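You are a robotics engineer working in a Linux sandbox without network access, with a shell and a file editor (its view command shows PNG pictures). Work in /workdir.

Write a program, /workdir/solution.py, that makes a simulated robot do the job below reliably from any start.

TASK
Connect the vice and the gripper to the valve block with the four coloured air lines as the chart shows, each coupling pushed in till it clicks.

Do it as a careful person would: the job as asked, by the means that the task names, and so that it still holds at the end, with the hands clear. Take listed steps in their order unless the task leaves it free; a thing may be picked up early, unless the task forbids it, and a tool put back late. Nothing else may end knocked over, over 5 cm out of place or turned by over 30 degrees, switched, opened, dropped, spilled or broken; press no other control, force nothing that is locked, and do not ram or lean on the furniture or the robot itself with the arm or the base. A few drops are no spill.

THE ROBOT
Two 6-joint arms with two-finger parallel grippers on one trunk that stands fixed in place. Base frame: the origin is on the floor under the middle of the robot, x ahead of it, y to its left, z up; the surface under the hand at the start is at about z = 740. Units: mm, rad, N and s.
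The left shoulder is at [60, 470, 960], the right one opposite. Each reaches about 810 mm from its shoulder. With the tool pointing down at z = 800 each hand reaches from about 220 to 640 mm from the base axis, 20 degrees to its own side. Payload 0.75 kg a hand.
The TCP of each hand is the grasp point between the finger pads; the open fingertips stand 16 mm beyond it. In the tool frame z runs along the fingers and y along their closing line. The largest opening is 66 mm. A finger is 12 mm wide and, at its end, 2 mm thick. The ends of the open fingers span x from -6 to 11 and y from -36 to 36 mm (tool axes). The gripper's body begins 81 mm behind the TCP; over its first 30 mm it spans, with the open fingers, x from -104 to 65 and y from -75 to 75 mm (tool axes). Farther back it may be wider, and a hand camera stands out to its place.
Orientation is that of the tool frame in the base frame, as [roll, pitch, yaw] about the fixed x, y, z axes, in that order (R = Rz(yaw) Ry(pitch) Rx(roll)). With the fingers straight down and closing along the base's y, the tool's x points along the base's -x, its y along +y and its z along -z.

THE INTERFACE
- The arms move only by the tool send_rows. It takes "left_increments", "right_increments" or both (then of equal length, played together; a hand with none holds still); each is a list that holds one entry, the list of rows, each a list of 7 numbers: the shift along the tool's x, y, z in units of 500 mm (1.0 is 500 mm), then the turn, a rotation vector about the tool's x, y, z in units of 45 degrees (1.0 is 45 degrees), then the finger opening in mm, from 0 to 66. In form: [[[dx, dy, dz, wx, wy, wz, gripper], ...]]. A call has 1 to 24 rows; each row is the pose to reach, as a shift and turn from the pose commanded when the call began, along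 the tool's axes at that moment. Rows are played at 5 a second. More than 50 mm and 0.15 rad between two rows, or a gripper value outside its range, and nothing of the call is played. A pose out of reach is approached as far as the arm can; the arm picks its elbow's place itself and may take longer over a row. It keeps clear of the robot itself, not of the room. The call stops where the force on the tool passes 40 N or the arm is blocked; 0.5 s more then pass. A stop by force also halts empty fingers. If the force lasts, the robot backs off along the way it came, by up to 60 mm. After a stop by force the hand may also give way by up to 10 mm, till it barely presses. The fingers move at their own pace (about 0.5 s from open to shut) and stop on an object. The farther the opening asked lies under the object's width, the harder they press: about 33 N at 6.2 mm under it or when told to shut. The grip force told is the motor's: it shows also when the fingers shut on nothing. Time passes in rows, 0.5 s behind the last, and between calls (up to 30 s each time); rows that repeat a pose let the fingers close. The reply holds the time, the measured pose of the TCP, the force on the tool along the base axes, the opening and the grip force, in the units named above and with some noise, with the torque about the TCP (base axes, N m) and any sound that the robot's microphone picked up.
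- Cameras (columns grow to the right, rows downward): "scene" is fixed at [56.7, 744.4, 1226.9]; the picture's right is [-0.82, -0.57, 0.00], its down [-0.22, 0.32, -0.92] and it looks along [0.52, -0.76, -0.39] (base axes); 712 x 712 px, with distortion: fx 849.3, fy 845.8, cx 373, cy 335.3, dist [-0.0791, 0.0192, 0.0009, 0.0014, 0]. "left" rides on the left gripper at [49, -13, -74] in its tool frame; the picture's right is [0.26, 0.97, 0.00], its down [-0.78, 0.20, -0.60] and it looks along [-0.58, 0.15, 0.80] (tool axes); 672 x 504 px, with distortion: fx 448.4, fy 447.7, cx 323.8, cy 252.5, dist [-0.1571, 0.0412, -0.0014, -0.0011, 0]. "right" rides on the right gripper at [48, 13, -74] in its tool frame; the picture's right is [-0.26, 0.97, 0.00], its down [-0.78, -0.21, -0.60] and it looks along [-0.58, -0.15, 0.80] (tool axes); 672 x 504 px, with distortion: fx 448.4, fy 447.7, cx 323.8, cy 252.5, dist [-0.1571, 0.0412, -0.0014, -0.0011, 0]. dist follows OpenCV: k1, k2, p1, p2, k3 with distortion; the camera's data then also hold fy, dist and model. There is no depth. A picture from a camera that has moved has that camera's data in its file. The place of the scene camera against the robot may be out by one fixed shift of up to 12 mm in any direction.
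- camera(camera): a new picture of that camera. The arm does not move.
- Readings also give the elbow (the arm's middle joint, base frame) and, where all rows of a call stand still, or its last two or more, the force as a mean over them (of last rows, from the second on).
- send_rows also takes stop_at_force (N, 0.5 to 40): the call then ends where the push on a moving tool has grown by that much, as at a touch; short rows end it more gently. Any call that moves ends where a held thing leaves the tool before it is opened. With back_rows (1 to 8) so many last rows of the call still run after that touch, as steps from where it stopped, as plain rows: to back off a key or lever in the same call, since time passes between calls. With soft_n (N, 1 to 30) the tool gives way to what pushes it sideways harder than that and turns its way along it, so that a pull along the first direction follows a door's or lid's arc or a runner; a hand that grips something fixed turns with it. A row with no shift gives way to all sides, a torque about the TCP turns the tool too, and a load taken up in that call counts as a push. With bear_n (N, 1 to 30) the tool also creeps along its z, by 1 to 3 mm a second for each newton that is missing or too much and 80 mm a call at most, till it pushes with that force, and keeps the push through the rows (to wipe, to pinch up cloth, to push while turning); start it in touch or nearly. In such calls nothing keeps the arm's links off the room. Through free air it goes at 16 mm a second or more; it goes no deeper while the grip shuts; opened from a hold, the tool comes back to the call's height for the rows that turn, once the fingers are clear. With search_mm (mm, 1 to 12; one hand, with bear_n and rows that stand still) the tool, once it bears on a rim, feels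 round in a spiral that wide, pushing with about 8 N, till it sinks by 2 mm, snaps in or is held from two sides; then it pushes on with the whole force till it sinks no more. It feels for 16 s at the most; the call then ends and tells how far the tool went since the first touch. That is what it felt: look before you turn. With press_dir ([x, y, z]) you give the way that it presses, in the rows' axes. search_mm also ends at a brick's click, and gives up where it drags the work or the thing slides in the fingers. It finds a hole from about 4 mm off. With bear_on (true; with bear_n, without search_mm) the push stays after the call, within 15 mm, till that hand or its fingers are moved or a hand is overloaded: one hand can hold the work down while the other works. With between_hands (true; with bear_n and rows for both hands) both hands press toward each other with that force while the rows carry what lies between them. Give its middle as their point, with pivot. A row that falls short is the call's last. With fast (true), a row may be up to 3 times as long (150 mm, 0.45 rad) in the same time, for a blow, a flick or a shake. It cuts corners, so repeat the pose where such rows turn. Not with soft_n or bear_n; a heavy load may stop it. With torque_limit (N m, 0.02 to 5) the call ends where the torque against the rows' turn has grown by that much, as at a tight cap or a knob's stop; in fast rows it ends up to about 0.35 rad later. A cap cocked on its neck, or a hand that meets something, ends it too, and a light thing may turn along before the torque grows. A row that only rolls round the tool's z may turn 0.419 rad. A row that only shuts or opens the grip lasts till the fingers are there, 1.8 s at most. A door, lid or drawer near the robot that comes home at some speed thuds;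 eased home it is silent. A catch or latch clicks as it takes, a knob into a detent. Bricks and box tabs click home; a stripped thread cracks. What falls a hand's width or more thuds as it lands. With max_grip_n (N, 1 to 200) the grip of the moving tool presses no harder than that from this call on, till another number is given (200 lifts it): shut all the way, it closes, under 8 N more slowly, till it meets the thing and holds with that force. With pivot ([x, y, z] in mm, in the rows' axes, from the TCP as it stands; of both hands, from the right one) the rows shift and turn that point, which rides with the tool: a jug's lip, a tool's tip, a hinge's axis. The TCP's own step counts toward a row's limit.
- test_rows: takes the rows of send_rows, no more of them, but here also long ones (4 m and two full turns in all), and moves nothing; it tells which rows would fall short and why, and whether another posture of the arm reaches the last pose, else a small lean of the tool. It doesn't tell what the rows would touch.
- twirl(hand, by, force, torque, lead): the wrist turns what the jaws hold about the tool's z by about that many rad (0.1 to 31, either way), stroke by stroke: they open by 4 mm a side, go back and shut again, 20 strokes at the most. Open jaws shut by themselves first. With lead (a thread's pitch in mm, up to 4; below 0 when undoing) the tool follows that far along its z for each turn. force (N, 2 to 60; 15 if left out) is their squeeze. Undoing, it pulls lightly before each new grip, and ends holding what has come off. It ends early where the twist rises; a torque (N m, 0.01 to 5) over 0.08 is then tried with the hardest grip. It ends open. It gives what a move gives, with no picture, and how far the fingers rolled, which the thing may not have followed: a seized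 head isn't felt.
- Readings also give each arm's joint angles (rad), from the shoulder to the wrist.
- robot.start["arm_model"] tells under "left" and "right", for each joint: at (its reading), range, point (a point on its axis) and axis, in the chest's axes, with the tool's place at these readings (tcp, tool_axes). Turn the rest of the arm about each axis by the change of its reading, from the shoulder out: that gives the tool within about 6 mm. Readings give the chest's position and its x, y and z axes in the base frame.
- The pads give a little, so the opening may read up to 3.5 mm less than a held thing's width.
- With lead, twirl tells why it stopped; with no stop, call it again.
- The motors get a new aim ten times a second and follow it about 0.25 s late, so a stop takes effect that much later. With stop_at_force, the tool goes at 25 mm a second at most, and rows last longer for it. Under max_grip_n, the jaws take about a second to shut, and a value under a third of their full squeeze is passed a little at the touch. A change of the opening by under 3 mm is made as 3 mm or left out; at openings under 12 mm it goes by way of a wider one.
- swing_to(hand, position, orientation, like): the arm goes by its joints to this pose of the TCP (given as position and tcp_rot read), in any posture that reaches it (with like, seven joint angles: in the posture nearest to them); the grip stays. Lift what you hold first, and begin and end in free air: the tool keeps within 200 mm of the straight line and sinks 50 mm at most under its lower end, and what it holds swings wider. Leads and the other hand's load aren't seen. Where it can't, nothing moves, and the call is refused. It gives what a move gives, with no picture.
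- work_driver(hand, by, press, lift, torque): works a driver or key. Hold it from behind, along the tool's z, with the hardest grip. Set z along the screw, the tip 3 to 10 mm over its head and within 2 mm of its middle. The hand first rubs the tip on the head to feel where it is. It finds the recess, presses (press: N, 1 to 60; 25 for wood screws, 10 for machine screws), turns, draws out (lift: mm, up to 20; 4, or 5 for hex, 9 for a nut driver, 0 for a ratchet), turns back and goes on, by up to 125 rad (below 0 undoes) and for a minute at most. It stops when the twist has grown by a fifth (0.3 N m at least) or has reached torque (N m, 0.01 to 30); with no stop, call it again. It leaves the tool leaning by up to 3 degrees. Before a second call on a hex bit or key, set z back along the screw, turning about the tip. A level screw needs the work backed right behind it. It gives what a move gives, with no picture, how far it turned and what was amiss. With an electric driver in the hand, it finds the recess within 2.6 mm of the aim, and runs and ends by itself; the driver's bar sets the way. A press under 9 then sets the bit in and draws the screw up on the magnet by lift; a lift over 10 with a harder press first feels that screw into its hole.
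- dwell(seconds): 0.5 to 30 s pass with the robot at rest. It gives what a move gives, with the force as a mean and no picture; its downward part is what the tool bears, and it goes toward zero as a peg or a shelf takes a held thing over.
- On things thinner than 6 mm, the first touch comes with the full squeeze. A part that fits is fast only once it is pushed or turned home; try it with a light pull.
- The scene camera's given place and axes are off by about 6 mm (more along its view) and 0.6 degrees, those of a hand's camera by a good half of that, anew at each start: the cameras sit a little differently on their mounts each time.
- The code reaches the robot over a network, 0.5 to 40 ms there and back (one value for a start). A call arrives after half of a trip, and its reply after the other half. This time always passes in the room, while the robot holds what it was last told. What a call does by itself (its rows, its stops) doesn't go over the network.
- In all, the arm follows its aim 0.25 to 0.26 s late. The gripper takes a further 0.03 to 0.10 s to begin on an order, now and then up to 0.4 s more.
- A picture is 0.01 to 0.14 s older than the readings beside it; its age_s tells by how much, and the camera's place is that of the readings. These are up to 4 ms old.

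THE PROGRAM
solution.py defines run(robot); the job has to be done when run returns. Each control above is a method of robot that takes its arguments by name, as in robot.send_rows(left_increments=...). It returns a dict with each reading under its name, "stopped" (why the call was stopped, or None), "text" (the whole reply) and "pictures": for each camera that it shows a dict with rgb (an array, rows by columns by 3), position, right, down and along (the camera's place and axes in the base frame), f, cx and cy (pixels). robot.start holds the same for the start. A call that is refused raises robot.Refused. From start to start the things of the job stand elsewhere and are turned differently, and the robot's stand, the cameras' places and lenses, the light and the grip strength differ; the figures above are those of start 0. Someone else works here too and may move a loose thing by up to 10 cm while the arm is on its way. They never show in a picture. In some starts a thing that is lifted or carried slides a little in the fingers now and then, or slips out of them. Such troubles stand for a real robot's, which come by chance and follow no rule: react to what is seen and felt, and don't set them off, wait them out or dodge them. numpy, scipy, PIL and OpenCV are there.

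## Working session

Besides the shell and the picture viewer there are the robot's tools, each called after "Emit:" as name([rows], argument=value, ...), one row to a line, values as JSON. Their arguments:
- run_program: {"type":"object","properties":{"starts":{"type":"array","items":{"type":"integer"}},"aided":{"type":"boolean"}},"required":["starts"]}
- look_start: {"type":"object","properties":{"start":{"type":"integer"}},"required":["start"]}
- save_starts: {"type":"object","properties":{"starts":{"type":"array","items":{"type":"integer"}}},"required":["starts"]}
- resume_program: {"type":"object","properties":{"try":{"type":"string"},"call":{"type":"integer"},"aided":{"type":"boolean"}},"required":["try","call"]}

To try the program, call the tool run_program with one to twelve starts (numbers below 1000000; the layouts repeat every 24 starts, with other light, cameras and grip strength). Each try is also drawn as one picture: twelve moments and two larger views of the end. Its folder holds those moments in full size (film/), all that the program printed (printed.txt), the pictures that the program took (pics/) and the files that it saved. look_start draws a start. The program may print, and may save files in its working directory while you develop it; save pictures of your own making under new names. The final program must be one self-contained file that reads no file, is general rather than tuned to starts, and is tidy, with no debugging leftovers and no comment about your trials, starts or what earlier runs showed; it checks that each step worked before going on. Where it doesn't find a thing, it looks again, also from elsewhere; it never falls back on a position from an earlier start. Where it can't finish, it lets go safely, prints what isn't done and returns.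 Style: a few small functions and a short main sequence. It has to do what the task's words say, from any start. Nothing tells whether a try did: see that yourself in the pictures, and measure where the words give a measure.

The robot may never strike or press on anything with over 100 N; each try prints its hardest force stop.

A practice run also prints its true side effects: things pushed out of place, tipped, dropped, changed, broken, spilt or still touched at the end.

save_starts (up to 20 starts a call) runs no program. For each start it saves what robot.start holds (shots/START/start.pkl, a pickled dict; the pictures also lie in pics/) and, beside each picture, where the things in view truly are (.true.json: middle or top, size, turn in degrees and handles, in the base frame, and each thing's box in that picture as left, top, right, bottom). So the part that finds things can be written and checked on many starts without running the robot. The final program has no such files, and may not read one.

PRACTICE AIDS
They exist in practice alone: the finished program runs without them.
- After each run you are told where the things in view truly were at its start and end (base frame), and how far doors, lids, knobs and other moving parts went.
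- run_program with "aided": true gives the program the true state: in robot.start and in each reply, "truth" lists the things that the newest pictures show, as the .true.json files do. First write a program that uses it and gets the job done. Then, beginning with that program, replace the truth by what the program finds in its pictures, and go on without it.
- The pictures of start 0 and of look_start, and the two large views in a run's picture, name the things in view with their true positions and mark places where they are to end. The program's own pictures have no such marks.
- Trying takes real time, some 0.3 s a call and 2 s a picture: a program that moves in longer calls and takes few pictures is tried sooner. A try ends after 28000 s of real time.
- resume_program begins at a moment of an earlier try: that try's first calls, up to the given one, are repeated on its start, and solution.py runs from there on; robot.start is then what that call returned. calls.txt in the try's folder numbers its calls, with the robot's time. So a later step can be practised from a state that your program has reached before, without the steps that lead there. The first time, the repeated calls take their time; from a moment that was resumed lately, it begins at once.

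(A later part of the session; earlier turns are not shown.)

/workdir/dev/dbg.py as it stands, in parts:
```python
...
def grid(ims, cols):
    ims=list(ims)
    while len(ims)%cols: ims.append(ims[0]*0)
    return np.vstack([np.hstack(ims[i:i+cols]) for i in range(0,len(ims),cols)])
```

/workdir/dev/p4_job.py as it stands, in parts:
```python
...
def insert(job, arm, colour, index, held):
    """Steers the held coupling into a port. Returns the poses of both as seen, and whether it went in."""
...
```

```bash
cd /workdir; python3 dev/an.py '054_*' | cut -c1-900
```

```text
===== 054_start264
@37 p15 ygbr as-b H(0.0,l) w5 as-rx H(1.44,r) w4 as-gx H(0.58,l) w5 as-bx H(0.16,l) w5
@163 p39 r yellow 308,-67,100>vO/None c0.0 w15 put0.58
@187 p43 l yellow 428,102,0>vO/0 c0.0 w15 f.... *. OK
@224 p50 l yellow 443,22,-42>C/-24 c0.0 w15 f.. *. OK
@254 p56
@266 p60 l green 350,309,-88>gO/None c0.28 w15 put0.91
@302 p70 l green 405,175,32>A/0 c3.1! B H(1.53,r) [reach, approached as far as the arm can: row 5 (row 5: the arm would meet the robot's body; short by 6.0 mm and 0.0 rad)]
@334 p79 l green 405,176,34>A/0 c3.18 B H(1.69,r) w5
@375 p88 l green 370,169,56>A/0 c1.21! w6 put0.28
@398 p91 l green 433,71,10>A/0 c0.0 w15 f... *. OK
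@434 p98 r green 425,-132,-52>gO/0 c0.0 w15 f. *. OK
@468 p105
@479 p109 l blue 435,309,-90>D/None c0.0 w15 put0.71
@498 p112 l blue 469,235,40>vC/0 c3.04 B H(2.56,l) w5
@538 p120 l blue 438,234,70>vC/0 c0.15 w15 f. *. OK
@571 p127 r blue 418,-69,-66>D/0 c0.0 w13 f *. OK
@600 p133
@611 p137 r red 480,-302,98>B/None c0.0 w15 f. *. OK
@641 p143 r red 505,-210,-40>gC/0 c1.41! w6 put0.17
@660 p145 r red 437,-208,-58>gC/0 c0.0 w15 [slip] fast
@678 p148 r red 501,-125,-20>gC/0 c0.0 w15 f. *. OK
@709 p154 kO w15.... kC w13.... kA w13.... kB w15.... kC w13.... kD w13.... kO w15.... kC w15....
===== 054_start266
@37 p15 ygrb as-r H(0.0,r) w5 as-bx H(0.12,l) w0 as-gx H(0.01,l) w5 as-b H(0.46,l) w5
@155 p39 r yellow 268,-108,100>vO/None c0.0 w15 put0.72
@174 p42 r yellow 391,-21,-10>C/12 c0.0 w15 f... *. OK
@207 p48 l yellow 410,145,30>vO/0 c0.0 w15 f... *. OK
@243 p55
@254 p59 l green 436,374,-78>gO/None c2.94! B H(0.41,l) w4
@287 p66 l green 367,264,6>gO/None c0.08 w15 put0.66
@309 p69 l green 381,291,60>A/0 c0.12 w15 f. *. OK
@344 p76 r green 373,-111,-58>gO/0 c0.0 w15 f. *. OK
@378 p83 as-b H(0.0,l) w5
@415 p92 r red 428,-244,100>B/None c0.0 w15 put0.56
@435 p95 r red 428,-180,-14>gC/0 c0.0 w15 f. *. OK
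@466 p101 l red 397,4,42>B/0 c0.04 w15 f. *. OK
@496 p107
@507 p111 l blue 326,356,-102>D/-6 c0.0 w15 f. *. OK
@536 p117 l blue 447,241,30>vC/0 c0.12 w14 f.... *. OK
@570 p123 kO w15.... kC w14.... kA w14.... kB w15.... kC w15.... kD w15.... kO w15.... kC w15....
===== 054_start276
@40 p16 ygrb as-r H(0.0,r) w5 as-b H(0.0,l) w5 as-g H(0.41,l) w5 as-y H(0.28,r) w5
@161 p40 r yellow 264,-297,110>vO/None c0.17 w15 put0.98
@179 p43 l yellow 287,-31,-50>C/0 c0.1 w15 f... *. OK
@215 p50 l yellow 347,140,70>vO/0 c0.0 w15 f..... R8. *. OK
@255 p56
@266 p60 l green 261,339,-100>gO/None c0.16 w15 put0.8
@284 p63 l green 329,152,42>A/0 c0.0 w15 f *. OK
@317 p70 r green 334,-110,-52>gO/0 c0.0 w15 f *. OK
@349 p77
@360 p81 r red 375,-224,80>B/None c1.05 w14 put0.52
@378 p84 r red 407,-186,-16>gC/0 c0.0 w15 f. *. OK
@409 p90 l red 344,22,32>B/0 c0.0 w15 f.... R9... *. OK
@450 p96
@461 p100 l blue 367,343,-98>D/0 c0.0 w15 f... *. OK
@492 p106 l blue 398,270,40>vC/0 c2.67! B H(0.91,l) w5
@533 p116 B H(inf,N) H(9.12,l)
@569 p129 B H(inf,N) H(inf,N) H(10.99,l)
@605 p142 B H(inf,N) H(inf,N) H(inf,N) H(inf,N) H(11.95,l) w5
@654 p155 l blue 418,308,50>vC/0 c1.3! w6 put0.44
@672 p157 l blue 362,262,42>vC/0 c3.33 w15 fast
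@689 p160 l blue 357,243,48>vC/0 c1.47! w14 put0.32
@717 p165 l blue 368,219,26>vC/0 c0.0 w15 f... *. OK
@750 p171 kO w15.... kC w15.... kA w15.... kB w14.... kC w15.... kD w15.... kO w15.... kC w15....
===== 054_start277
@37 p15 ygrb as-rx H(0.0,r) w5 as-b H(0.12,l) w5 as-g H(0.25,l) w0 as-g H(0.62,l) w5
@164 p39 l yellow 317,88,80>vO/0 c0.0 w15 f..... R8. *. OK
@205 p45 l yellow 418,252,-22>C/0 c1.5! w5 fast
@221 p47 l yellow 417,230,-40>C/0 c3.55 B H(inf,N) H(inf,N) H(inf,N) H(inf,N) H(inf,N) H(inf,N) H(inf,N) H(inf,N) H(inf,N) H(inf,N) H(inf,N) H(inf,N)
@237 p53 B H(inf,N) H(inf,N) H(inf,N) H(inf,N) H(inf,N) H(inf,N) H(inf,N) H(inf,N) H(inf,N) H(inf,N) H(inf,N) H(inf,N)
@257 p61 l yellow 418,229,-40>C/0 c4.03 B H(inf,N) H(inf,N) H(inf,N) H(inf,N) H(inf,N) H(inf,N) H(inf,N) H(inf,N) H(inf,N) H(inf,N) H(inf,N) H(inf,N)
@272 p67 l yellow 418,229,-40>C/0 c4.02 B H(inf,N) H(inf,N) H(inf,N) H(inf,N) H(inf,N) H(inf,N) H(inf,N) H(inf,N) H(inf,N) H(inf,N) H(inf,N) H(inf,N)
@287 p73 B H(inf,N) H(inf,N) H(inf,N) H(inf,N) H(inf,N) H(inf,N) H(inf,N) H(inf,N) H(inf,N) H(inf,N) H(inf,N) H(inf,N)
@307 p81 l yellow 418,229,-40>C/0 c4.41 B H(inf,N) H(inf,N) H(inf,N) H(inf,N) H(inf,N) H(inf,N) H(inf,N) H(inf,N) H(inf,N) H(inf,N) H(inf,N) H(inf,N)
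@328 p89 l yellow 299,330,-30>C/0 c0!
@342 p95 B H(inf,N) H(inf,N) H(inf,N) H(inf,N) H(inf,N) H(inf,N) H(inf,N) H(inf,N) H(inf,N) H(inf,N) H(inf,N) H(inf,N)
@363 p103 l yellow 298,331,-30>C/0 c0!
@377 p109 l yellow 297,331,-30>C/0 c0!
@392 p115 B H(inf,N) H(inf,N) H(inf,N) H(inf,N) H(inf,N) H(inf,N) H(inf,N) H(inf,N) H(inf,N) H(inf,N) H(inf,N) H(inf,N)
@413 p123 l yellow 299,330,-30>C/0 c0!
@427 p129 l yellow 418,229,-40>C/0 c3.4! w9 fast
@458 p136 B H(inf,N) H(inf,N) H(inf,N) H(inf,N) H(inf,N) H(inf,N) H(inf,N) H(inf,N) H(inf,N) H(inf,N) H(inf,N) H(inf,N)
@479 p144
@489 p148 l green 236,350,-94>gO/None c1.79! w5 put0.82
@519 p154 l green 354,213,46>A/0 c0.0 w15 f. *. OK
@553 p161 r green 317,-142,-60>gO/0 c0.0 w15 f.... *. OK
@589 p168
@600 p172 r red 360,-271,98>B/None c0.0 w15 put0.59
@618 p175 r red 394,-196,-20>gC/0 c0.0 w15 f.... *. OK
@651 p181 l red 344,17,38>B/0 c0.0 w15 f. *. OK
@681 p187
@692 p191 l blue 374,347,-100>D/0 c0.0 w15 f. *. OK
@721 p197 l blue 399,233,38>vC/0 c0.0 w15 f... *. OK
@754 p203 kO w14.... kC w15.... kA w14.... kB w14.... kD w15.... kO w15.... kC w15....
@860 p203 l yellow 411,55,-50>C/0 c4.84! B H(inf,N) H(7.04,r) w4 [F] fast [F] [F]
@894 p210 H(-8.69,l)
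@915 p216 l yellow 415,66,-28>C/0 c2.36! w3 put0.63
@936 p218 l yellow 359,117,-40>C/0 c0.27 w14 f *. OK
@965 p224 kO w14.... kC w15.... kA w14.... kB w14.... kC w14.... kD w14.... kO w15.... kC w15....
===== 054_start279
@37 p15 ygbr as-bx H(0.06,l) w5 as-r H(0.12,r) w5 as-g H(0.02,l) w5 in-y H(-3.43,r) w5
@162 p39 r yellow 306,-78,98>vO/None c0.0 w15 put0.62
@184 p43 l yellow 439,106,2>vO/0 c0.0 w15 f. *. OK
@218 p50 l yellow 448,-4,-50>C/-24 c0.0 w15 f. *. OK
@248 p56
@260 p60 l green 372,288,-80>gO/None c0.0 w15 put0.81
@279 p63 l green 440,229,44>A/0 c1.1! w6 put0.36
@304 p66 l green 440,81,2>A/0 c0.0 w15 f. *. OK
@335 p72 r green 435,-78,-44>gO/0 c0.0 w15 f. *. OK
@368 p79
@379 p83 l blue 432,330,-122>D/None c1.1! w6 put1.09
@399 p85 l blue 452,-10,62>vC/0 c0.24 w13 put0.34 FAIL
@439 p96 r blue 439,127,34>D/0 c2.09! w9 put0.32
@477 p105 l blue 443,-7,60>vC/0 c0.4 w13 f. *. OK
@527 p118 B H(inf,N) H(inf,N) H(inf,N) H(inf,N) H(inf,N) H(inf,N) H(inf,N) H(inf,N) H(inf,N) H(inf,N) H(inf,N) H(inf,N)
@568 p134
@578 p138 r red 449,-288,100>B/None c0.0 w15 f. *. OK
@609 p144 r red 486,-194,-30>gC/0 c3.49! B H(5.44,r) w5 fast
@643 p151 r red 484,-181,-36>gC/0 c3.33! B H(inf,N) H(2.88,r) w5
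@680 p158 r red 424,-220,-60>gC/0 c0.0 w15 f. *. OK
@712 p164 kO w15.... kC w13.... kA w15.... kB w13.... kC w13.... kO w15.... kC w15....
@819 p164 B H(inf,N) H(inf,N) H(inf,N) H(inf,N) H(inf,N) H(inf,N) H(inf,N) H(inf,N) H(inf,N) H(inf,N) H(inf,N) H(inf,N)
@861 p180 kO w15.... kC w13.... kA w15.... kB w13.... kC w13.... kO w13.... kC w13....
@966 p180 B H(inf,N) H(inf,N) H(inf,N) H(inf,N) H(inf,N) H(inf,N) H(inf,N) H(inf,N) H(inf,N) H(inf,N) H(inf,N) H(inf,N)
@1008 p196 kO w13.... kC w13.... kA w13.... kB w13.... kC w13.... kO w13.... kC w13....
===== 054_start281
@37 p15 ygbr as-b H(0.0,l) w5 as-r H(0.0,r) w5 in-g H(-3.43,l) w5 as-g H(0.14,l) w5
@158 p39 r yellow 313,-152,90>vO/None c0.0 w15 put0.72
@178 p42 r yellow 435,-89,-20>C/12 c0.0 w15 f. *. OK
@212 p49 l yellow 456,110,40>vO/0 c0.0 w15 f. *. OK
@247 p56
@258 p60 l green 334,337,-96>gO/None c0.0 w15 put0.89
@276 p63 l green 440,233,46>A/0 c1.11! w6 put0.36
@300 p66 l green 440,85,2>A/0 c0.0 w15 f. *. OK
@335 p73 r green 434,-76,-42>gO/0 c0.0 w15 f f. *. OK
@380 p83
@391 p87 l blue 443,298,-80>D/None c0.0 w15 put0.65
@411 p90 l blue 488,218,42>vC/0 c0.54 w14 put0.29 FAIL
@444 p97 r blue 446,-62,-34>D/0 c0.0 w15 f *. OK
@474 p103 l blue 410,190,34>vC/0 c2.84 B H(inf,N) H(inf,N) H(inf,N) H(0.15,l) w5
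@513 p112 l blue 396,218,70>vC/0 c0.0 w15 f. *. OK
@544 p118
@555 p122 r red 395,-282,72>B/None c0.0 w15 put0.9
@574 p125 l red 417,113,20>B/-12 c0.12 w13 f.. *. OK
@610 p132 r red 462,-189,-70>gC/0 c0.8 w15 f.... *. OK
@648 p139 kO w15.... kC w15.... kA w15.... kB w13.... kC w15. [slip]. kD w15.... kO w15.... kC w13....
===== 054_start282
@37 p15 ygbr as-b H(0.0,l) w5 as-r H(0.0,r) w5 as-g H(0.21,l) w5
@128 p34 l yellow 266,-7,90>vO/0 c0.28 w14 f.... *. OK
@165 p41 l yellow 412,67,-40>C/-12 c0.0 w16 f *. OK
@193 p47
@205 p51 l green 252,293,-98>gO/None c0.0 w16 put0.84
@223 p54 l green 388,198,34>A/0 c2.28 w16 f *. OK
@262 p63 r green 370,-113,-50>gO/0 c0.0 w16 f. *. OK
@295 p70
@306 p74 l blue 378,293,-90>D/None c0.0 w16 put0.68
@325 p77 l blue 410,200,40>vC/0 c1.14! w9 put0.34
@349 p80 l blue 356,256,42>vC/0 c0.0 w16 f. *. OK
@379 p86 r blue 377,-70,-46>D/0 c0.0 w15 f *. OK
@408 p92
@419 p96 r red 365,-288,90>B/12 c0.0 w16 f... *. OK
@451 p102 r red 448,-231,-40>gC/0 c0.12 w15 f.... *. OK
@485 p108 kO w14.... kC w16.... kA w16.... kB w15.... kC w15.... kD w15.... kO w16.... kC w14....
===== 054_start283
@37 p15 ygbr as-b H(0.0,l) w5 as-g H(0.13,l) w5 as-rx H(0.17,r) w5
@131 p34 l yellow 382,45,80>vO/0 c0.15 w15 f. *. OK
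@161 p40 l yellow 460,59,-22>C/-12 c0.0 w15 f. *. OK
@190 p46
@202 p50 l green 274,291,-98>gO/None c0.0 w15 put0.82
@221 p53 l green 394,214,38>A/0 c2.97! B H(3.53,l) w5
@258 p61 l green 384,229,44>A/0 c0.1 w15 f. *. OK
@292 p68 r green 449,-71,-24>gO/0 c0.0 w15 f *. OK
@324 p75
@335 p79 l blue 394,287,-102>D/None c0.59 w15 put0.72
@355 p82 l blue 424,182,22>vC/0 c0.0 w15 f. *. OK
@388 p89 r blue 376,-69,-38>D/0 c0.0 w15 f *. OK
@417 p95
@428 p99 r red 271,-317,98>B/12 c0.0 w15 f... *. OK
@459 p105 r red 420,-216,-50>gC/0 c0.0 w15 f. *. OK
@490 p111 kO w15.... kC w15.... kA w15.... kB w15.... kC w14.... kD w15.... kO w15.... kC w15....
===== 054_start284
@37 p15 ygbr as-bx H(0.16,l) w5 as-r H(0.0,r) w5 as-g H(0.0,l) w5
@130 p34 r yellow 315,-93,100>vO/None c0.0 w16 put0.61
@159 p41 r yellow 434,-23,-10>C/12 c0.0 w16 f. *. OK
@194 p48 l yellow 439,112,40>vO/0 c0.0 w16 f. *. OK
@229 p55
@240 p59 l green 346,283,-108>gO/None c0.26 w16 put0.82
@259 p62 l green 387,52,44>A/0 c0.15 w16 f. *. OK
@294 p69 r green 442,-74,-62>gO/0 c0.0 w15 f. *. OK
@327 p76
@338 p80 l blue 423,305,-92>D/None c0.0 w16 put1.11
@358 p83 r blue 349,-130,-50>D/0 c0.0 w16 f... *. OK
@395 p90 l blue 364,185,50>vC/0 c0.0 w13 f. *. OK
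@429 p97
@440 p101 r red 419,-289,90>B/None c0.0 w16 f. *. OK
@471 p107 r red 496,-236,-40>gC/0 c0.41 w15 f. *. OK
@503 p113 kO w16.... kC w13.... kA w15.... kB w13.... kC w16.... kD w14.... kO w16.... kC w13....
===== 054_start285
@40 p16 ygrb as-r H(0.01,r) w5 as-b H(0.09,l) w5 as-g H(0.06,l) w5 [ched as far as the arm can: row 4 (row 4: the arm can't take that pose from this posture; short by 9.0 mm and 0.017 rad)] fast in-y H(-2.97,r) w5 as-g H(0.18,l) w5
@188 p45 r yellow 265,-34,90>vO/None c0.0 w15 put0.63
@207 p48 l yellow 386,117,8>vO/0 c0.0 w15 f... *. OK
@244 p55 l yellow 397,40,-50>C/0 c0.0 w15 f. *. OK
@274 p61
@285 p65 l green 274,384,-92>gO/None c0.79 w13 put0.89
@303 p68 l green 376,273,44>A/0 c0.0 w15 f. *. OK
@338 p75 r green 377,-108,-52>gO/0 c0.0 w15 f. *. OK
@371 p82
@382 p86 r red 357,-246,100>B/None c0.0 w15 put0.56
@400 p89 r red 447,-198,-20>gC/0 c0.0 w15 f. *. OK
@430 p95 l red 401,5,30>B/0 c0.0 w15 f. *. OK
@460 p101
@471 p105 l blue 354,433,-114>D/-12 c0.0 w15 f. *. OK
@500 p111 l blue 460,286,50>vC/0 c1.38! w5 put0.32
@522 p113 l blue 359,354,78>vC/0 c0.0 w15 f... *. OK
@555 p119 kO w15.... kC w13.... kA w15.... kB w15.... kC w15.... kD w13.... kO w15.... kC w15....
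===== 054_start286
@35 p14 gbyr as-bx H(0.0,l) w5 as-r H(0.17,r) w5 as-y H(0.3,r) w5
@129 p33 r green 361,-31,-82>gO/0 c0.16 w15 f. *. OK
@160 p39 H(-10.42,r) [reach, approached as far as the arm can: row 3 (row 3: the arm would meet the robot's body; short by 4.0 mm and 0.0 rad)]
@198 p52 H(-9.62,r) w5
@246 p65 r green 450,-319,-80>A/0 c0!
@252 p67 r green 450,-319,-78>A/0 c1.57 w0
@268 p70 B H(inf,N) H(inf,N) H(inf,N) H(inf,N) H(inf,N) H(inf,N) H(inf,N) H(inf,N) H(inf,N) H(inf,N) H(inf,N) H(inf,N)
@290 p78 r green 463,-292,-42>A/0 c1.4! w4 fast
@305 p80 r green 445,-292,-50>A/0 c1.26! w3 fast
@322 p82 B H(inf,N) H(inf,N) H(inf,N) H(inf,N) H(inf,N) H(inf,N) H(inf,N) H(inf,N) H(inf,N) H(inf,N) H(inf,N) H(inf,N)
@344 p90 r green 430,-297,-68>A/0 c1.34! w3 [pop] [F] fast [F] kO w0
@369 p92 r green 468,-291,-6>A/0 c0.0 w13 f *. OK
@398 p98 r green 380,-88,-86>gO/0 c0.0 w15 f. *. OK
@428 p104
@439 p108 l blue 380,255,-90>D/None c0.0 w15 put0.73
@458 p111 l blue 448,216,20>vC/0 c0.0 w15 f... *. OK
@490 p117 r blue 408,-35,-36>D/0 c0.0 w15 f *. OK
@519 p123
@530 p127 r yellow 242,-443,90>vO/None c0.44 w13 put0.98
@549 p130 r yellow 284,-218,-68>C/0 c1.1! w7 put0.38
@577 p135 r yellow 373,-181,-28>C/0 c0.0 w15 f. *. OK
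@610 p142 l yellow 377,106,50>vO/0 c0.0 w15 f. *. OK
@644 p149
@655 p153 r red 382,-382,88>B/0 c0.0 w15 f *. OK
@683 p159 r red 448,-334,-40>gC/0 c0.59 w13 f. *. OK
@714 p165 kO w15.... kC w15.... kA w13.... kB w15.... kC w15.... kD w15.... kO w13.... kC w13....
===== 054_start287
@37 p15 ygbr as-b H(0.0,l) w5 as-rx H(0.0,r) w5 as-g H(0.01,l) w5
@131 p34 r yellow 319,-167,96>vO/None c0.0 w15 put0.72
@151 p37 r yellow 447,-141,-30>C/12 c0.0 w15 f. *. OK
@186 p44 l yellow 451,102,40>vO/0 c0.0 w15 f... *. OK
@222 p51
@233 p55 l green 308,303,-96>gO/None c0.0 w15 put0.86
@251 p58 l green 428,225,48>A/0 c0.0 w15 f.... *. OK
@288 p65 r green 440,-91,-42>gO/0 c0.0 w15 f. *. OK
@322 p72
@333 p76 l blue 438,300,-88>D/None c0.0 w15 put0.69
@352 p79 l blue 477,215,32>vC/0 c3.29 B H(2.18,l) w5
@398 p89 l blue 361,81,-80>D/None c0.08 w15 put0.32
@425 p95 r blue 434,-69,-50>D/0 c0.19 w14 f. *. OK
@464 p104 l blue 496,225,26>vC/0 c4.34! B H(3.76,l) w6
@505 p113 l blue 442,261,60>vC/0 c0.0 w15 f *. OK
@535 p119
@546 p123 r red 442,-320,90>B/None c0.0 w15 f... *. OK
@579 p129 r red 496,-228,-40>gC/0 c0.0 w15 f. *. OK
@611 p135 kO w15.... kC w14.... kA w14.... kB w13.... kC w15.... kD w14.... kO w14.... kC w15....
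```

View /workdir/runs/054_start279/film.png

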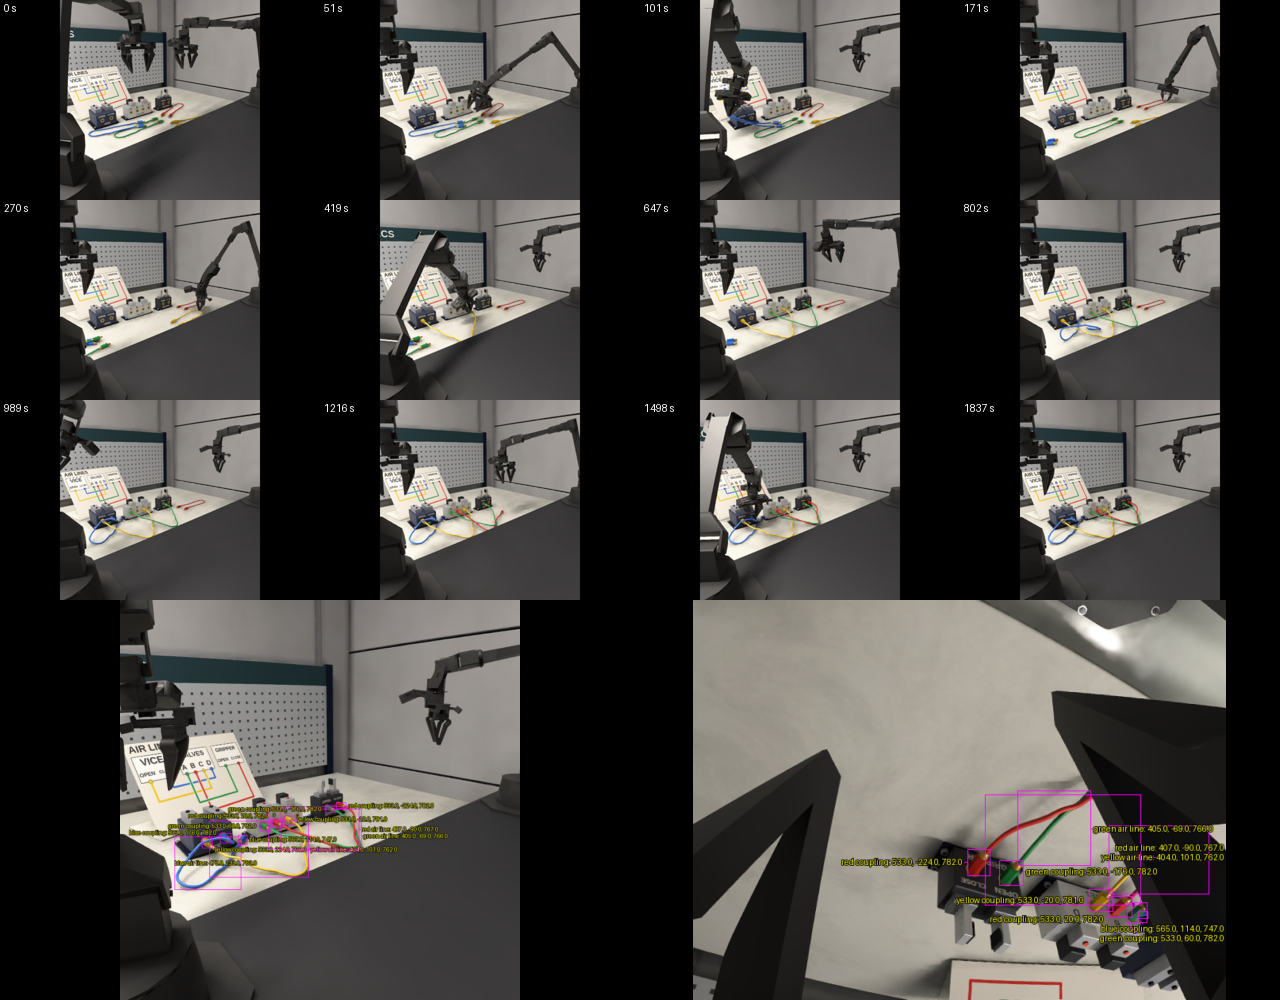

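```bash
cd /workdir; cat dev/tm.py | head -60; ls runs/054_start279 runs/054_start279/state | head -80; grep -n "BRING" runs/054_start279/log.txt
```

```text
# top-down maps from the logged overview pictures: tm.py RUN [k...]
import sys,re,cv2,numpy as np,pickle,glob
sys.path.insert(0,'/workdir/dev'); import dbg, off
d='/workdir/runs/'+sys.argv[1]
log=open(d+'/log.txt').read()
ns=[int(n) for n in re.findall(r'pic (\d+) map',log)]
groups=[ns[i:i+4] for i in range(0,len(ns),4)]
ks=[int(k) for k in sys.argv[2:]] or range(len(groups))
xs,ys=np.arange(560,130,-2.),np.arange(680,-680,-2.)
grid=np.stack(np.meshgrid(xs,ys,[744.],indexing='ij'),-1)[:,:,0]
out=[]
for k in ks:
    if k>=len(groups): break
    best=np.zeros(grid.shape[:2]); im=np.zeros(grid.shape[:2]+(3,),np.uint8)
    for n in groups[k]:
        v,_=off.load(sys.argv[1],n); pic=cv2.GaussianBlur(dbg.canvas(v),(0,0),1)
        px=v.project(grid).astype(np.float32)
        s=cv2.remap(pic,px[...,0],px[...,1],cv2.INTER_LINEAR)
        r=v.camera.pos-grid; st=r[...,2]/np.linalg.norm(r,axis=-1)*np.where(s.max(-1)>55,1,0.1)*(s.max(-1)>0)
        m=st>best; im[m]=s[m]; best[m]=st[m]
    cv2.putText(im,f'{k} p{groups[k][0]}',(5,18),0,0.55,(0,255,255),2); out.append(im)
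cv2.imwrite('/workdir/v/a.png',dbg.grid(out,2))
runs/054_start279:
calls.txt
dbg
film
film.png
log.txt
pics
printed.txt
solution.py
state

runs/054_start279/state:
1008.pkl
162.pkl
184.pkl
218.pkl
248.pkl
260.pkl
279.pkl
304.pkl
335.pkl
368.pkl
37.pkl
379.pkl
399.pkl
439.pkl
477.pkl
527.pkl
568.pkl
578.pkl
609.pkl
643.pkl
680.pkl
712.pkl
819.pkl
861.pkl
966.pkl
656:BRING [435.5 322.4 744. ] [348.6 450.4 744. ]
744:BRING [ 483.3 -194.2  744.1] [ 344.6 -299.6  744. ]
779:BRING [ 479.6 -179.2  746.9] [ 394.4 -349.9  744. ]
1021:BRING [430.5 327.5 744. ] [347.3 200.4 744. ]
1212:BRING [435.5 324.9 744. ] [347.3 200.4 744. ]
```

```bash
cd /workdir; cat dev/x_map.py dev/mp.py dev/tracer.py; cat dev/p1_vision.py | sed -n 1,175p
```

```text
import sys; sys.path.insert(0,'/workdir/dev')
from off import *
import off,re
run,st,ns,colour=sys.argv[1],sys.argv[2],[int(n) for n in sys.argv[3].split(',')],sys.argv[4]
st=pickle.load(open(st,'rb'))
class J: pass
job=J(); job.row=Pose(*st['row']); job.views=[with_bare(load(run,n)[0],6) for n in ns]
pts,hose=line_map(job,colour)
P=job.row.inverse()@pts
print(len(P),P.min(0),P.max(0)); print(np.histogram(-P[:,0],np.arange(0,301,15))[0])
print([tuple((job.row.inverse()@h.pos)[:2].round().astype(int).tolist()) for h in hose if (job.row.inverse()@h.pos)[0]<-170])
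import sys,cv2,re,glob
sys.path.insert(0,'/workdir/dev'); import dbg
ims=[]
for d in sorted(glob.glob('/workdir/runs/'+sys.argv[1])):
    ns=[int(n) for n in re.findall(r'pic (\d+) map',open(d+'/log.txt').read())]
    if len(sys.argv)>2: ns=[n for k in sys.argv[2:] for n in (ns[4*int(k):][:4])]
    for n in ns:
        im=cv2.resize(cv2.imread(f'{d}/dbg/{n:03d}.jpg'),None,fx=0.4,fy=0.4,interpolation=cv2.INTER_AREA); cv2.putText(im,d.split('start')[1],(240,25),0,0.6,(0,0,255),2); ims.append(im)
cv2.imwrite('/workdir/v/a.png',dbg.grid(ims,4))
import numpy as np, cv2, os, pickle
import dbg
from scipy.spatial.transform import Rotation
np.set_printoptions(suppress=True, linewidth=200, precision=1)
N = [0]; CALLS = [0]; ORDER = []
def log(*a):
    with open('log.txt', 'a') as f: print(*a, file=f)
def fmt(p):
    return f"{p.pos.round(1)} hpr{np.round(Rotation.from_matrix(p.rot).as_euler('ZYX', degrees=True), 1)}"
def trace(G, kind, *a):
    if kind == 'call':
        CALLS[0] += 1
        ex = [l for l in a[0]['text'].split('\n') if 'heard' in l or 'stopped in' in l or 'out of reach' in l]
        if ex: log('EV', CALLS[0], *ex)
    elif kind == 'order':
        ORDER[:] = a[0]
    elif kind == 'state':
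        job, colour = a
        st = dict(call=CALLS[0], row=(job.row.pos, job.row.rot), wiring=job.wiring, seated=set(job.seated), tried=[(p.pos, p.rot) for p in job.tried],
                  last=job.arms.index(job.last_arm), order=list(ORDER), colour=colour, sides=job.sides, lanes=job.lanes, unheard=set(job.unheard),
                  arms=[dict(bias=x.bias, camera_shift=x.camera_shift, lead=x.lead, opening=x.opening) for x in job.arms])
        os.makedirs('state', exist_ok=True); pickle.dump(st, open(f'state/{CALLS[0]}.pkl', 'wb'))
        log('state', CALLS[0], colour)
    elif kind == 'truth':
        arm, port = a
        ts = [t for t in arm.truth or [] if 'coupling' in t['name'] and np.linalg.norm(np.array(t['centre']) - port.pos + (17, 0, 0)) < 16]
        if ts: log('truth', ts[0]['centre'], ts[0]['tilt'])
    elif kind == 'move':
        arm, target = a; tw = target.twist_to(arm.pose)
        t = arm.t
        extra = [l for l in arm.text.split('\n') if not l.startswith(('left', 'right', 'chest', 't:', 'stops so far'))]
        log(f"    mv {arm.side[0]} t={t} {target.pos.round(0)} {arm.angles_of(target)[0].round(0)} err {tw[:3].round(1)} {np.degrees(np.linalg.norm(tw[3:])):.1f} F{arm.force} w{arm.width}", )
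    elif kind == 'pic':
        name, view, couplings, rings = a[:4]
        im = dbg.canvas(view)
        for p in couplings: dbg.outline(im, view, p, [G['NIPPLE'], G['HEXAGON'], G['FERRULE']])
        for p in rings: dbg.outline(im, view, p, [G['lathe']([(0, G['RING_RADIUS'])], 32)], col=(255, 0, 255))
        N[0] += 1; im = im[::-1, ::-1].copy()
        cv2.putText(im, f'{N[0]} {name}', (35, 45), 0, 0.8, (0, 255, 255), 2)
        os.makedirs('dbg', exist_ok=True); cv2.imwrite(f'dbg/{N[0]:03d}.jpg', im)
        pickle.dump(dict(call=CALLS[0], cam=(view.camera.pos, view.camera.rot), name=name, couplings=[(p.pos, p.rot) for p in couplings]), open(f'dbg/{N[0]:03d}.pkl', 'wb'))
        log(f'  pic {N[0]} {name}', *[fmt(x) if hasattr(x, 'rot') else np.round(x, 2) if isinstance(x, (float, np.floating, np.ndarray)) else x for x in a[4:]])
    else:
        log(kind, *[fmt(x) if hasattr(x, 'rot') else np.round(x, 2) if isinstance(x, (float, np.floating, np.ndarray)) else x for x in a])
"""Connects the vice and the gripper to the valve block with four air lines, as the chart shows."""
from contextlib import suppress
from itertools import islice, product

import cv2
import numpy as np
from scipy import ndimage
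from scipy.optimize import least_squares
from scipy.sparse.csgraph import dijkstra
from scipy.spatial.distance import cdist
from scipy.spatial.transform import Rotation

UP = np.array([0.0, 0.0, 1.0])
BENCH_Z = 740.0
COLOURS = ("red", "yellow", "green", "blue")
HUES = {"red": 2, "yellow": 43, "green": 140, "blue": 220}
CHROMA = {"red": (1, -1, 0), "yellow": (0.25, 0.75, -1), "green": (-0.8, 1, -0.2), "blue": (-0.5, -0.5, 1)}

# The blocks are bolted down in one row. Row frame: x into the ports, y to the left, z up.
PORTS = ["vice OPEN", "vice CLOSE", "valve A", "valve B", "valve C", "valve D", "gripper OPEN", "gripper CLOSE"]
PORT_Y = np.array([225.0, 177.0, 60.0, 20.0, -20.0, -60.0, -177.0, -225.0])
PORT_BLOCK = [name.split()[0] for name in PORTS]
PORT_Z = BENCH_Z + 43.0
RING_RADIUS, RING_HOLE = 10.1, 6.05

# Coupling frame: origin in its middle, x toward the nipple's tip.
TIP, HEX_FRONT, HEX_BACK, TAIL = 25.0, 12.2, -16.0, -25.0
LYING_Z, HOSE_Z = BENCH_Z + 7.5, BENCH_Z + 4.0


def lathe(profile, sides):
    """Corner points of a solid around the x axis with the given (x, radius) profile."""
    angles = np.arange(sides) * 2 * np.pi / sides
    return np.array([[x, r * np.cos(a), r * np.sin(a)] for x, r in profile for a in angles])


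NIPPLE = lathe([(HEX_FRONT, 3.9), (TIP - 1.9, 3.9), (TIP - 0.95, 3.65), (TIP - 0.25, 2.95), (TIP, 2.0)], 16)
HEXAGON = lathe([(HEX_BACK, 8.66), (HEX_FRONT, 8.66)], 6)
FERRULE = lathe([(TAIL, 4.45), (HEX_BACK, 6.3)], 16)
STUB = lathe([(TAIL - 8, 2.9), (TAIL, 2.9)], 16)


# ---------------------------------------------------------------- geometry

def unit(v):
    return v / np.linalg.norm(v, axis=-1, keepdims=True)


def heading_of(v):
    return np.degrees(np.arctan2(v[1], v[0]))


def ramp(values, low, high):
    return np.clip((values - low) / (high - low), 0.0, 1.0)


class Pose:
    """A rigid placement. `a @ b` chains two of them, `a @ points` places points."""

    def __init__(self, pos=(0, 0, 0), rot=None):
        self.pos = np.array(pos, float)
        self.rot = np.eye(3) if rot is None else np.array(rot, float)

    @staticmethod
    def of(pos=(0, 0, 0), heading=0.0, pitch=0.0, roll=0.0):
        return Pose(pos, Rotation.from_euler("ZYX", [heading, pitch, roll], degrees=True).as_matrix())

    def __matmul__(self, other):
        if isinstance(other, Pose):
            return Pose(self @ other.pos, self.rot @ other.rot)
        return np.asarray(other, float) @ self.rot.T + self.pos

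    def inverse(self):
        return Pose(-self.pos @ self.rot, self.rot.T)

    def shifted(self, by):
        return Pose(self.pos + by, self.rot)

    def nudged(self, step):
        """Shifted (mm) and turned (rotation vector, degrees) along its own axes."""
        return self @ Pose(step[:3], Rotation.from_rotvec(step[3:], degrees=True).as_matrix())

    def twist_to(self, other):
        """The shift (mm) and turn (rad) in base axes that lead to the other pose."""
        return np.r_[other.pos - self.pos, Rotation.from_matrix(other.rot @ self.rot.T).as_rotvec()]

    @property
    def axis(self):
        return self.rot[:, 0]

    @property
    def heading(self):
        return heading_of(self.axis)


def refine(pose, misfit, spread):
    """The pose near the given one with the least misfit; spread tells how far off each freedom may be."""
    spread = np.array(spread, float)
    fit = least_squares(lambda x: np.r_[misfit(pose.nudged(x * spread)), x], np.zeros(6), ftol=1e-5, max_nfev=30)
    return pose.nudged(fit.x * spread)


def forgiving(errors, scale):
    """Residuals in units of scale, in which outliers count for little."""
    return np.sign(errors) * np.sqrt(np.log1p((errors / scale) ** 2))


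# ---------------------------------------------------------------- pictures

class View:
    """A hand camera's picture, freed of distortion and colour cast, with its colours told apart."""

    def __init__(self, picture):
        axes = np.array([picture["right"], picture["down"], picture["along"]], float).T
        self.camera = Pose(picture["position"], Rotation.from_matrix(axes).as_matrix())
        fx, fy, dist = picture["f"], picture.get("fy", picture["f"]), np.array(picture.get("dist", [0] * 5), float)
        lens = np.array([[fx, 0, picture["cx"]], [0, fy, picture["cy"]], [0, 0, 1]])
        self.lens = lens + [[0, 0, 30], [0, 0, 20], [0, 0, 0]]
        rgb = np.asarray(picture["rgb"], np.float32)
        size = (rgb.shape[1] + 60, rgb.shape[0] + 40)
        maps = cv2.initUndistortRectifyMap(lens, dist, None, self.lens, size, cv2.CV_32FC1)
        self.rgb = cv2.GaussianBlur(cv2.remap(rgb / self.white(rgb), *maps, cv2.INTER_LINEAR), (0, 0), 0.8)
        self.hue, self.sat, self.val = cv2.split(cv2.cvtColor(self.rgb, cv2.COLOR_RGB2HSV))
        self.paint = {colour: self.tinted(hue) for colour, hue in HUES.items()}
        self.gold, self.mixes = self.paint["yellow"], {}

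    @staticmethod
    def white(rgb):
        """The colour of the light grey things, which fill most of a picture."""
        pixels = rgb[::3, ::3].reshape(-1, 3)
        top = pixels.max(1)
        grey = pixels[(np.ptp(pixels, axis=1) < 0.3 * top) & (top > 0.5 * np.percentile(top, 95))]
        if len(grey) < 100:
            return np.full(3, 160.0, np.float32)
        return (np.median(grey / grey.mean(1, keepdims=True), 0) * np.percentile(grey.mean(1), 60)).astype(np.float32)

    def tinted(self, hue):
        off = np.abs((self.hue - hue + 180) % 360 - 180)
        return ramp(off, 24, 15) * ramp(self.sat, 0.2, 0.42) * ramp(self.sat * self.val, 0.05, 0.14)

    def painted(self, colours):
        """Where the picture shows any of these colours."""
        key = tuple(colours)
        if key not in self.mixes:
            self.mixes[key] = np.max([self.paint[colour] for colour in colours], 0)
        return self.mixes[key]

    def chroma(self, colour):
        return self.rgb @ np.array(CHROMA[colour], np.float32)

    def project(self, points):
        seen = (self.camera.inverse() @ points) @ self.lens.T
        return seen[..., :2] / np.maximum(seen[..., 2:], 1e-3)

    def rays(self, pixels):
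        pixels = np.asarray(pixels, float)
        lifted = np.concatenate([pixels, np.ones_like(pixels[..., :1])], -1)
        return unit(lifted @ np.linalg.inv(self.lens).T @ self.camera.rot.T)

    def on_plane(self, pixels, point, normal=UP):
        rays = self.rays(pixels)
        return self.camera.pos + rays * (((point - self.camera.pos) @ normal) / (rays @ normal))[..., None]

    def sample(self, layer, points):
        return read_layer(layer, self.project(points))


def read_layer(layer, pixels):
    return ndimage.map_coordinates(layer, [pixels[..., 1], pixels[..., 0]], order=1)


def find_edges(layer, pixels, normals, reach):
    """Where the layer drops most along each normal, and whether it drops enough to be an edge."""
    steps = np.arange(-reach - 2, reach + 2.1, 0.5)
    profiles = read_layer(layer, pixels[:, None] + normals[:, None] * steps[:, None])
```

```bash
cd /workdir; grep -nE "pic 1(1[0-9]|2[0-9]|3[0-4]) " runs/054_start279/log.txt | cut -c1-170; python3 - <<'E'
import sys,cv2
sys.path.insert(0,'/workdir/dev'); import dbg
ims=[cv2.resize(cv2.imread(f'/workdir/runs/054_start279/dbg/{n:03d}.jpg'),None,fx=0.6,fy=0.6,interpolation=cv2.INTER_AREA) for n in (106,110,113,119,120,121,123,125,131)]
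cv2.imwrite('/workdir/v/a.png',dbg.grid(ims,3))
E
```

```text
563:  pic 110 over [([443.0, -7.0, 748.0], 60, 0.87)]
566:  pic 111 over [([438.0, -12.0, 748.0], 60, 0.69)]
568:  pic 112 over []
571:  pic 113 over []
575:  pic 114 lying [439.8 -11.  748.5] hpr[64.7 -7.8 17.2] 0.86 [439.8 -11.  748.5] hpr[64.7 -7.8 17.2] 0.86 [439.4 -11.5 750.9] hpr[ 64.8  -6.9 -16.6] 0.88 [439.4 -11.5
578:  pic 115 lying [440.2 -11.  749.4] hpr[65.  -7.3 -6.7] 0.91
586:  pic 116 held [-6.2  1.  20.1] hpr[ 179.8  -14.8 -147.7] 0.8
587:  pic 117 ring [-0.  -1.9 -0.8] 0.75
592:  pic 118 ring [0.7 1.  0.2] 0.85
616:  pic 119 over []
619:  pic 120 over []
621:  pic 121 over []
624:  pic 122 over []
626:  pic 123 over []
629:  pic 124 over []
631:  pic 125 over []
634:  pic 126 over []
641:  pic 127 map
642:  pic 128 map
643:  pic 129 map
644:  pic 130 map
652:  pic 131 map
653:  pic 132 map
654:  pic 133 map
655:  pic 134 map
```

View /workdir/v/a.png

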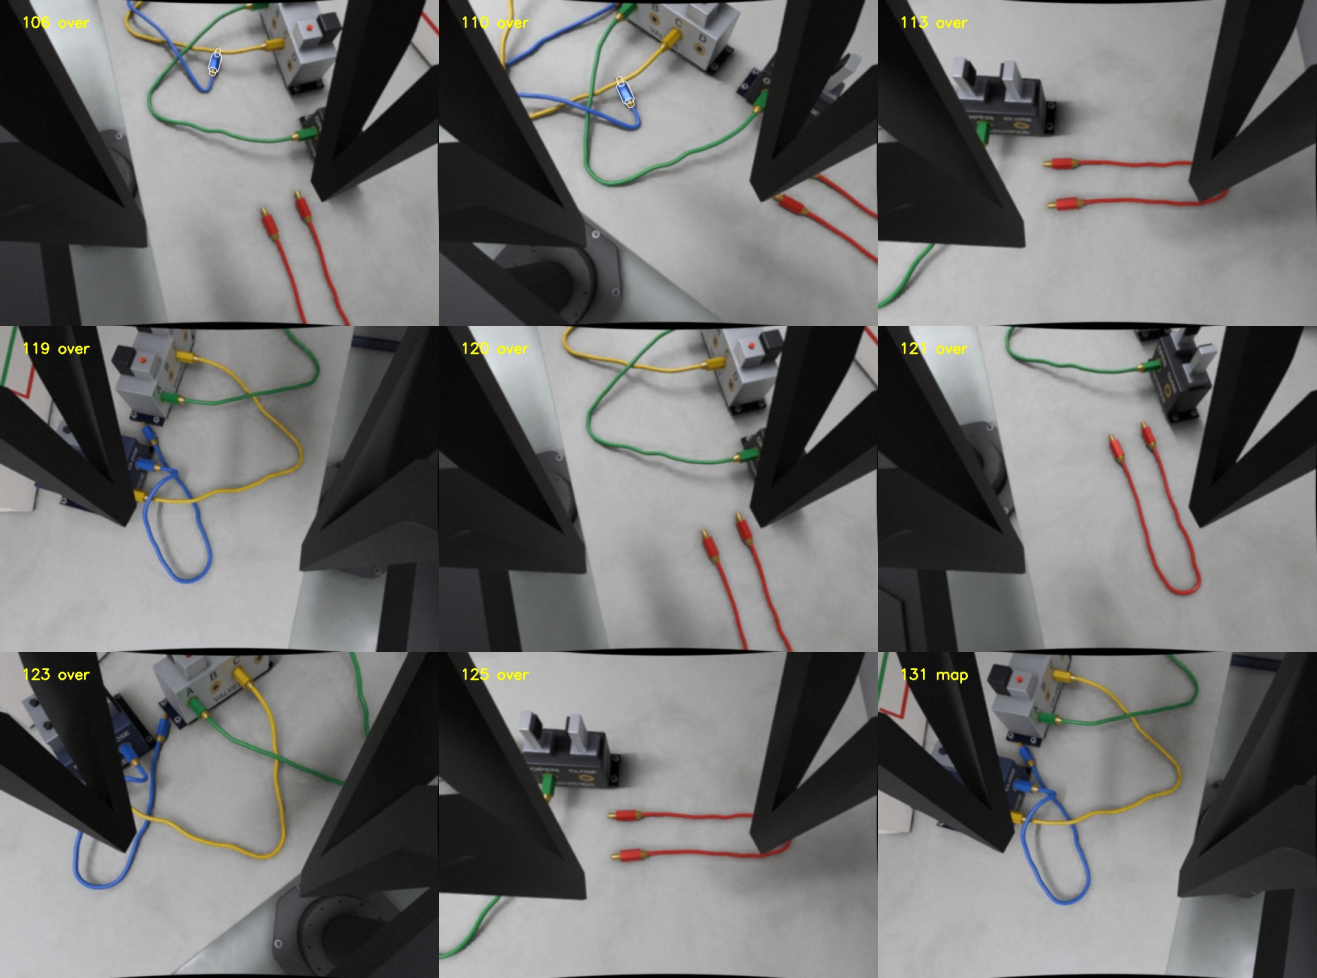

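```bash
cd /workdir; python3 - <<'E'
import sys,cv2
sys.path.insert(0,'/workdir/dev'); import dbg
L=[(277,46),(277,47),(277,48),(277,50),(277,204),(277,211),(286,40),(286,53),(286,66),(286,71),(276,107),(276,117)]
ims=[]
for s,n in L:
    im=cv2.resize(cv2.imread(f'/workdir/runs/054_start{s}/dbg/{n:03d}.jpg'),None,fx=0.55,fy=0.55,interpolation=cv2.INTER_AREA); cv2.putText(im,str(s),(300,25),0,0.6,(0,0,255),2); ims.append(im)
cv2.imwrite('/workdir/v/a.png',dbg.grid(ims,4))
E
```

```text
(no output)
```

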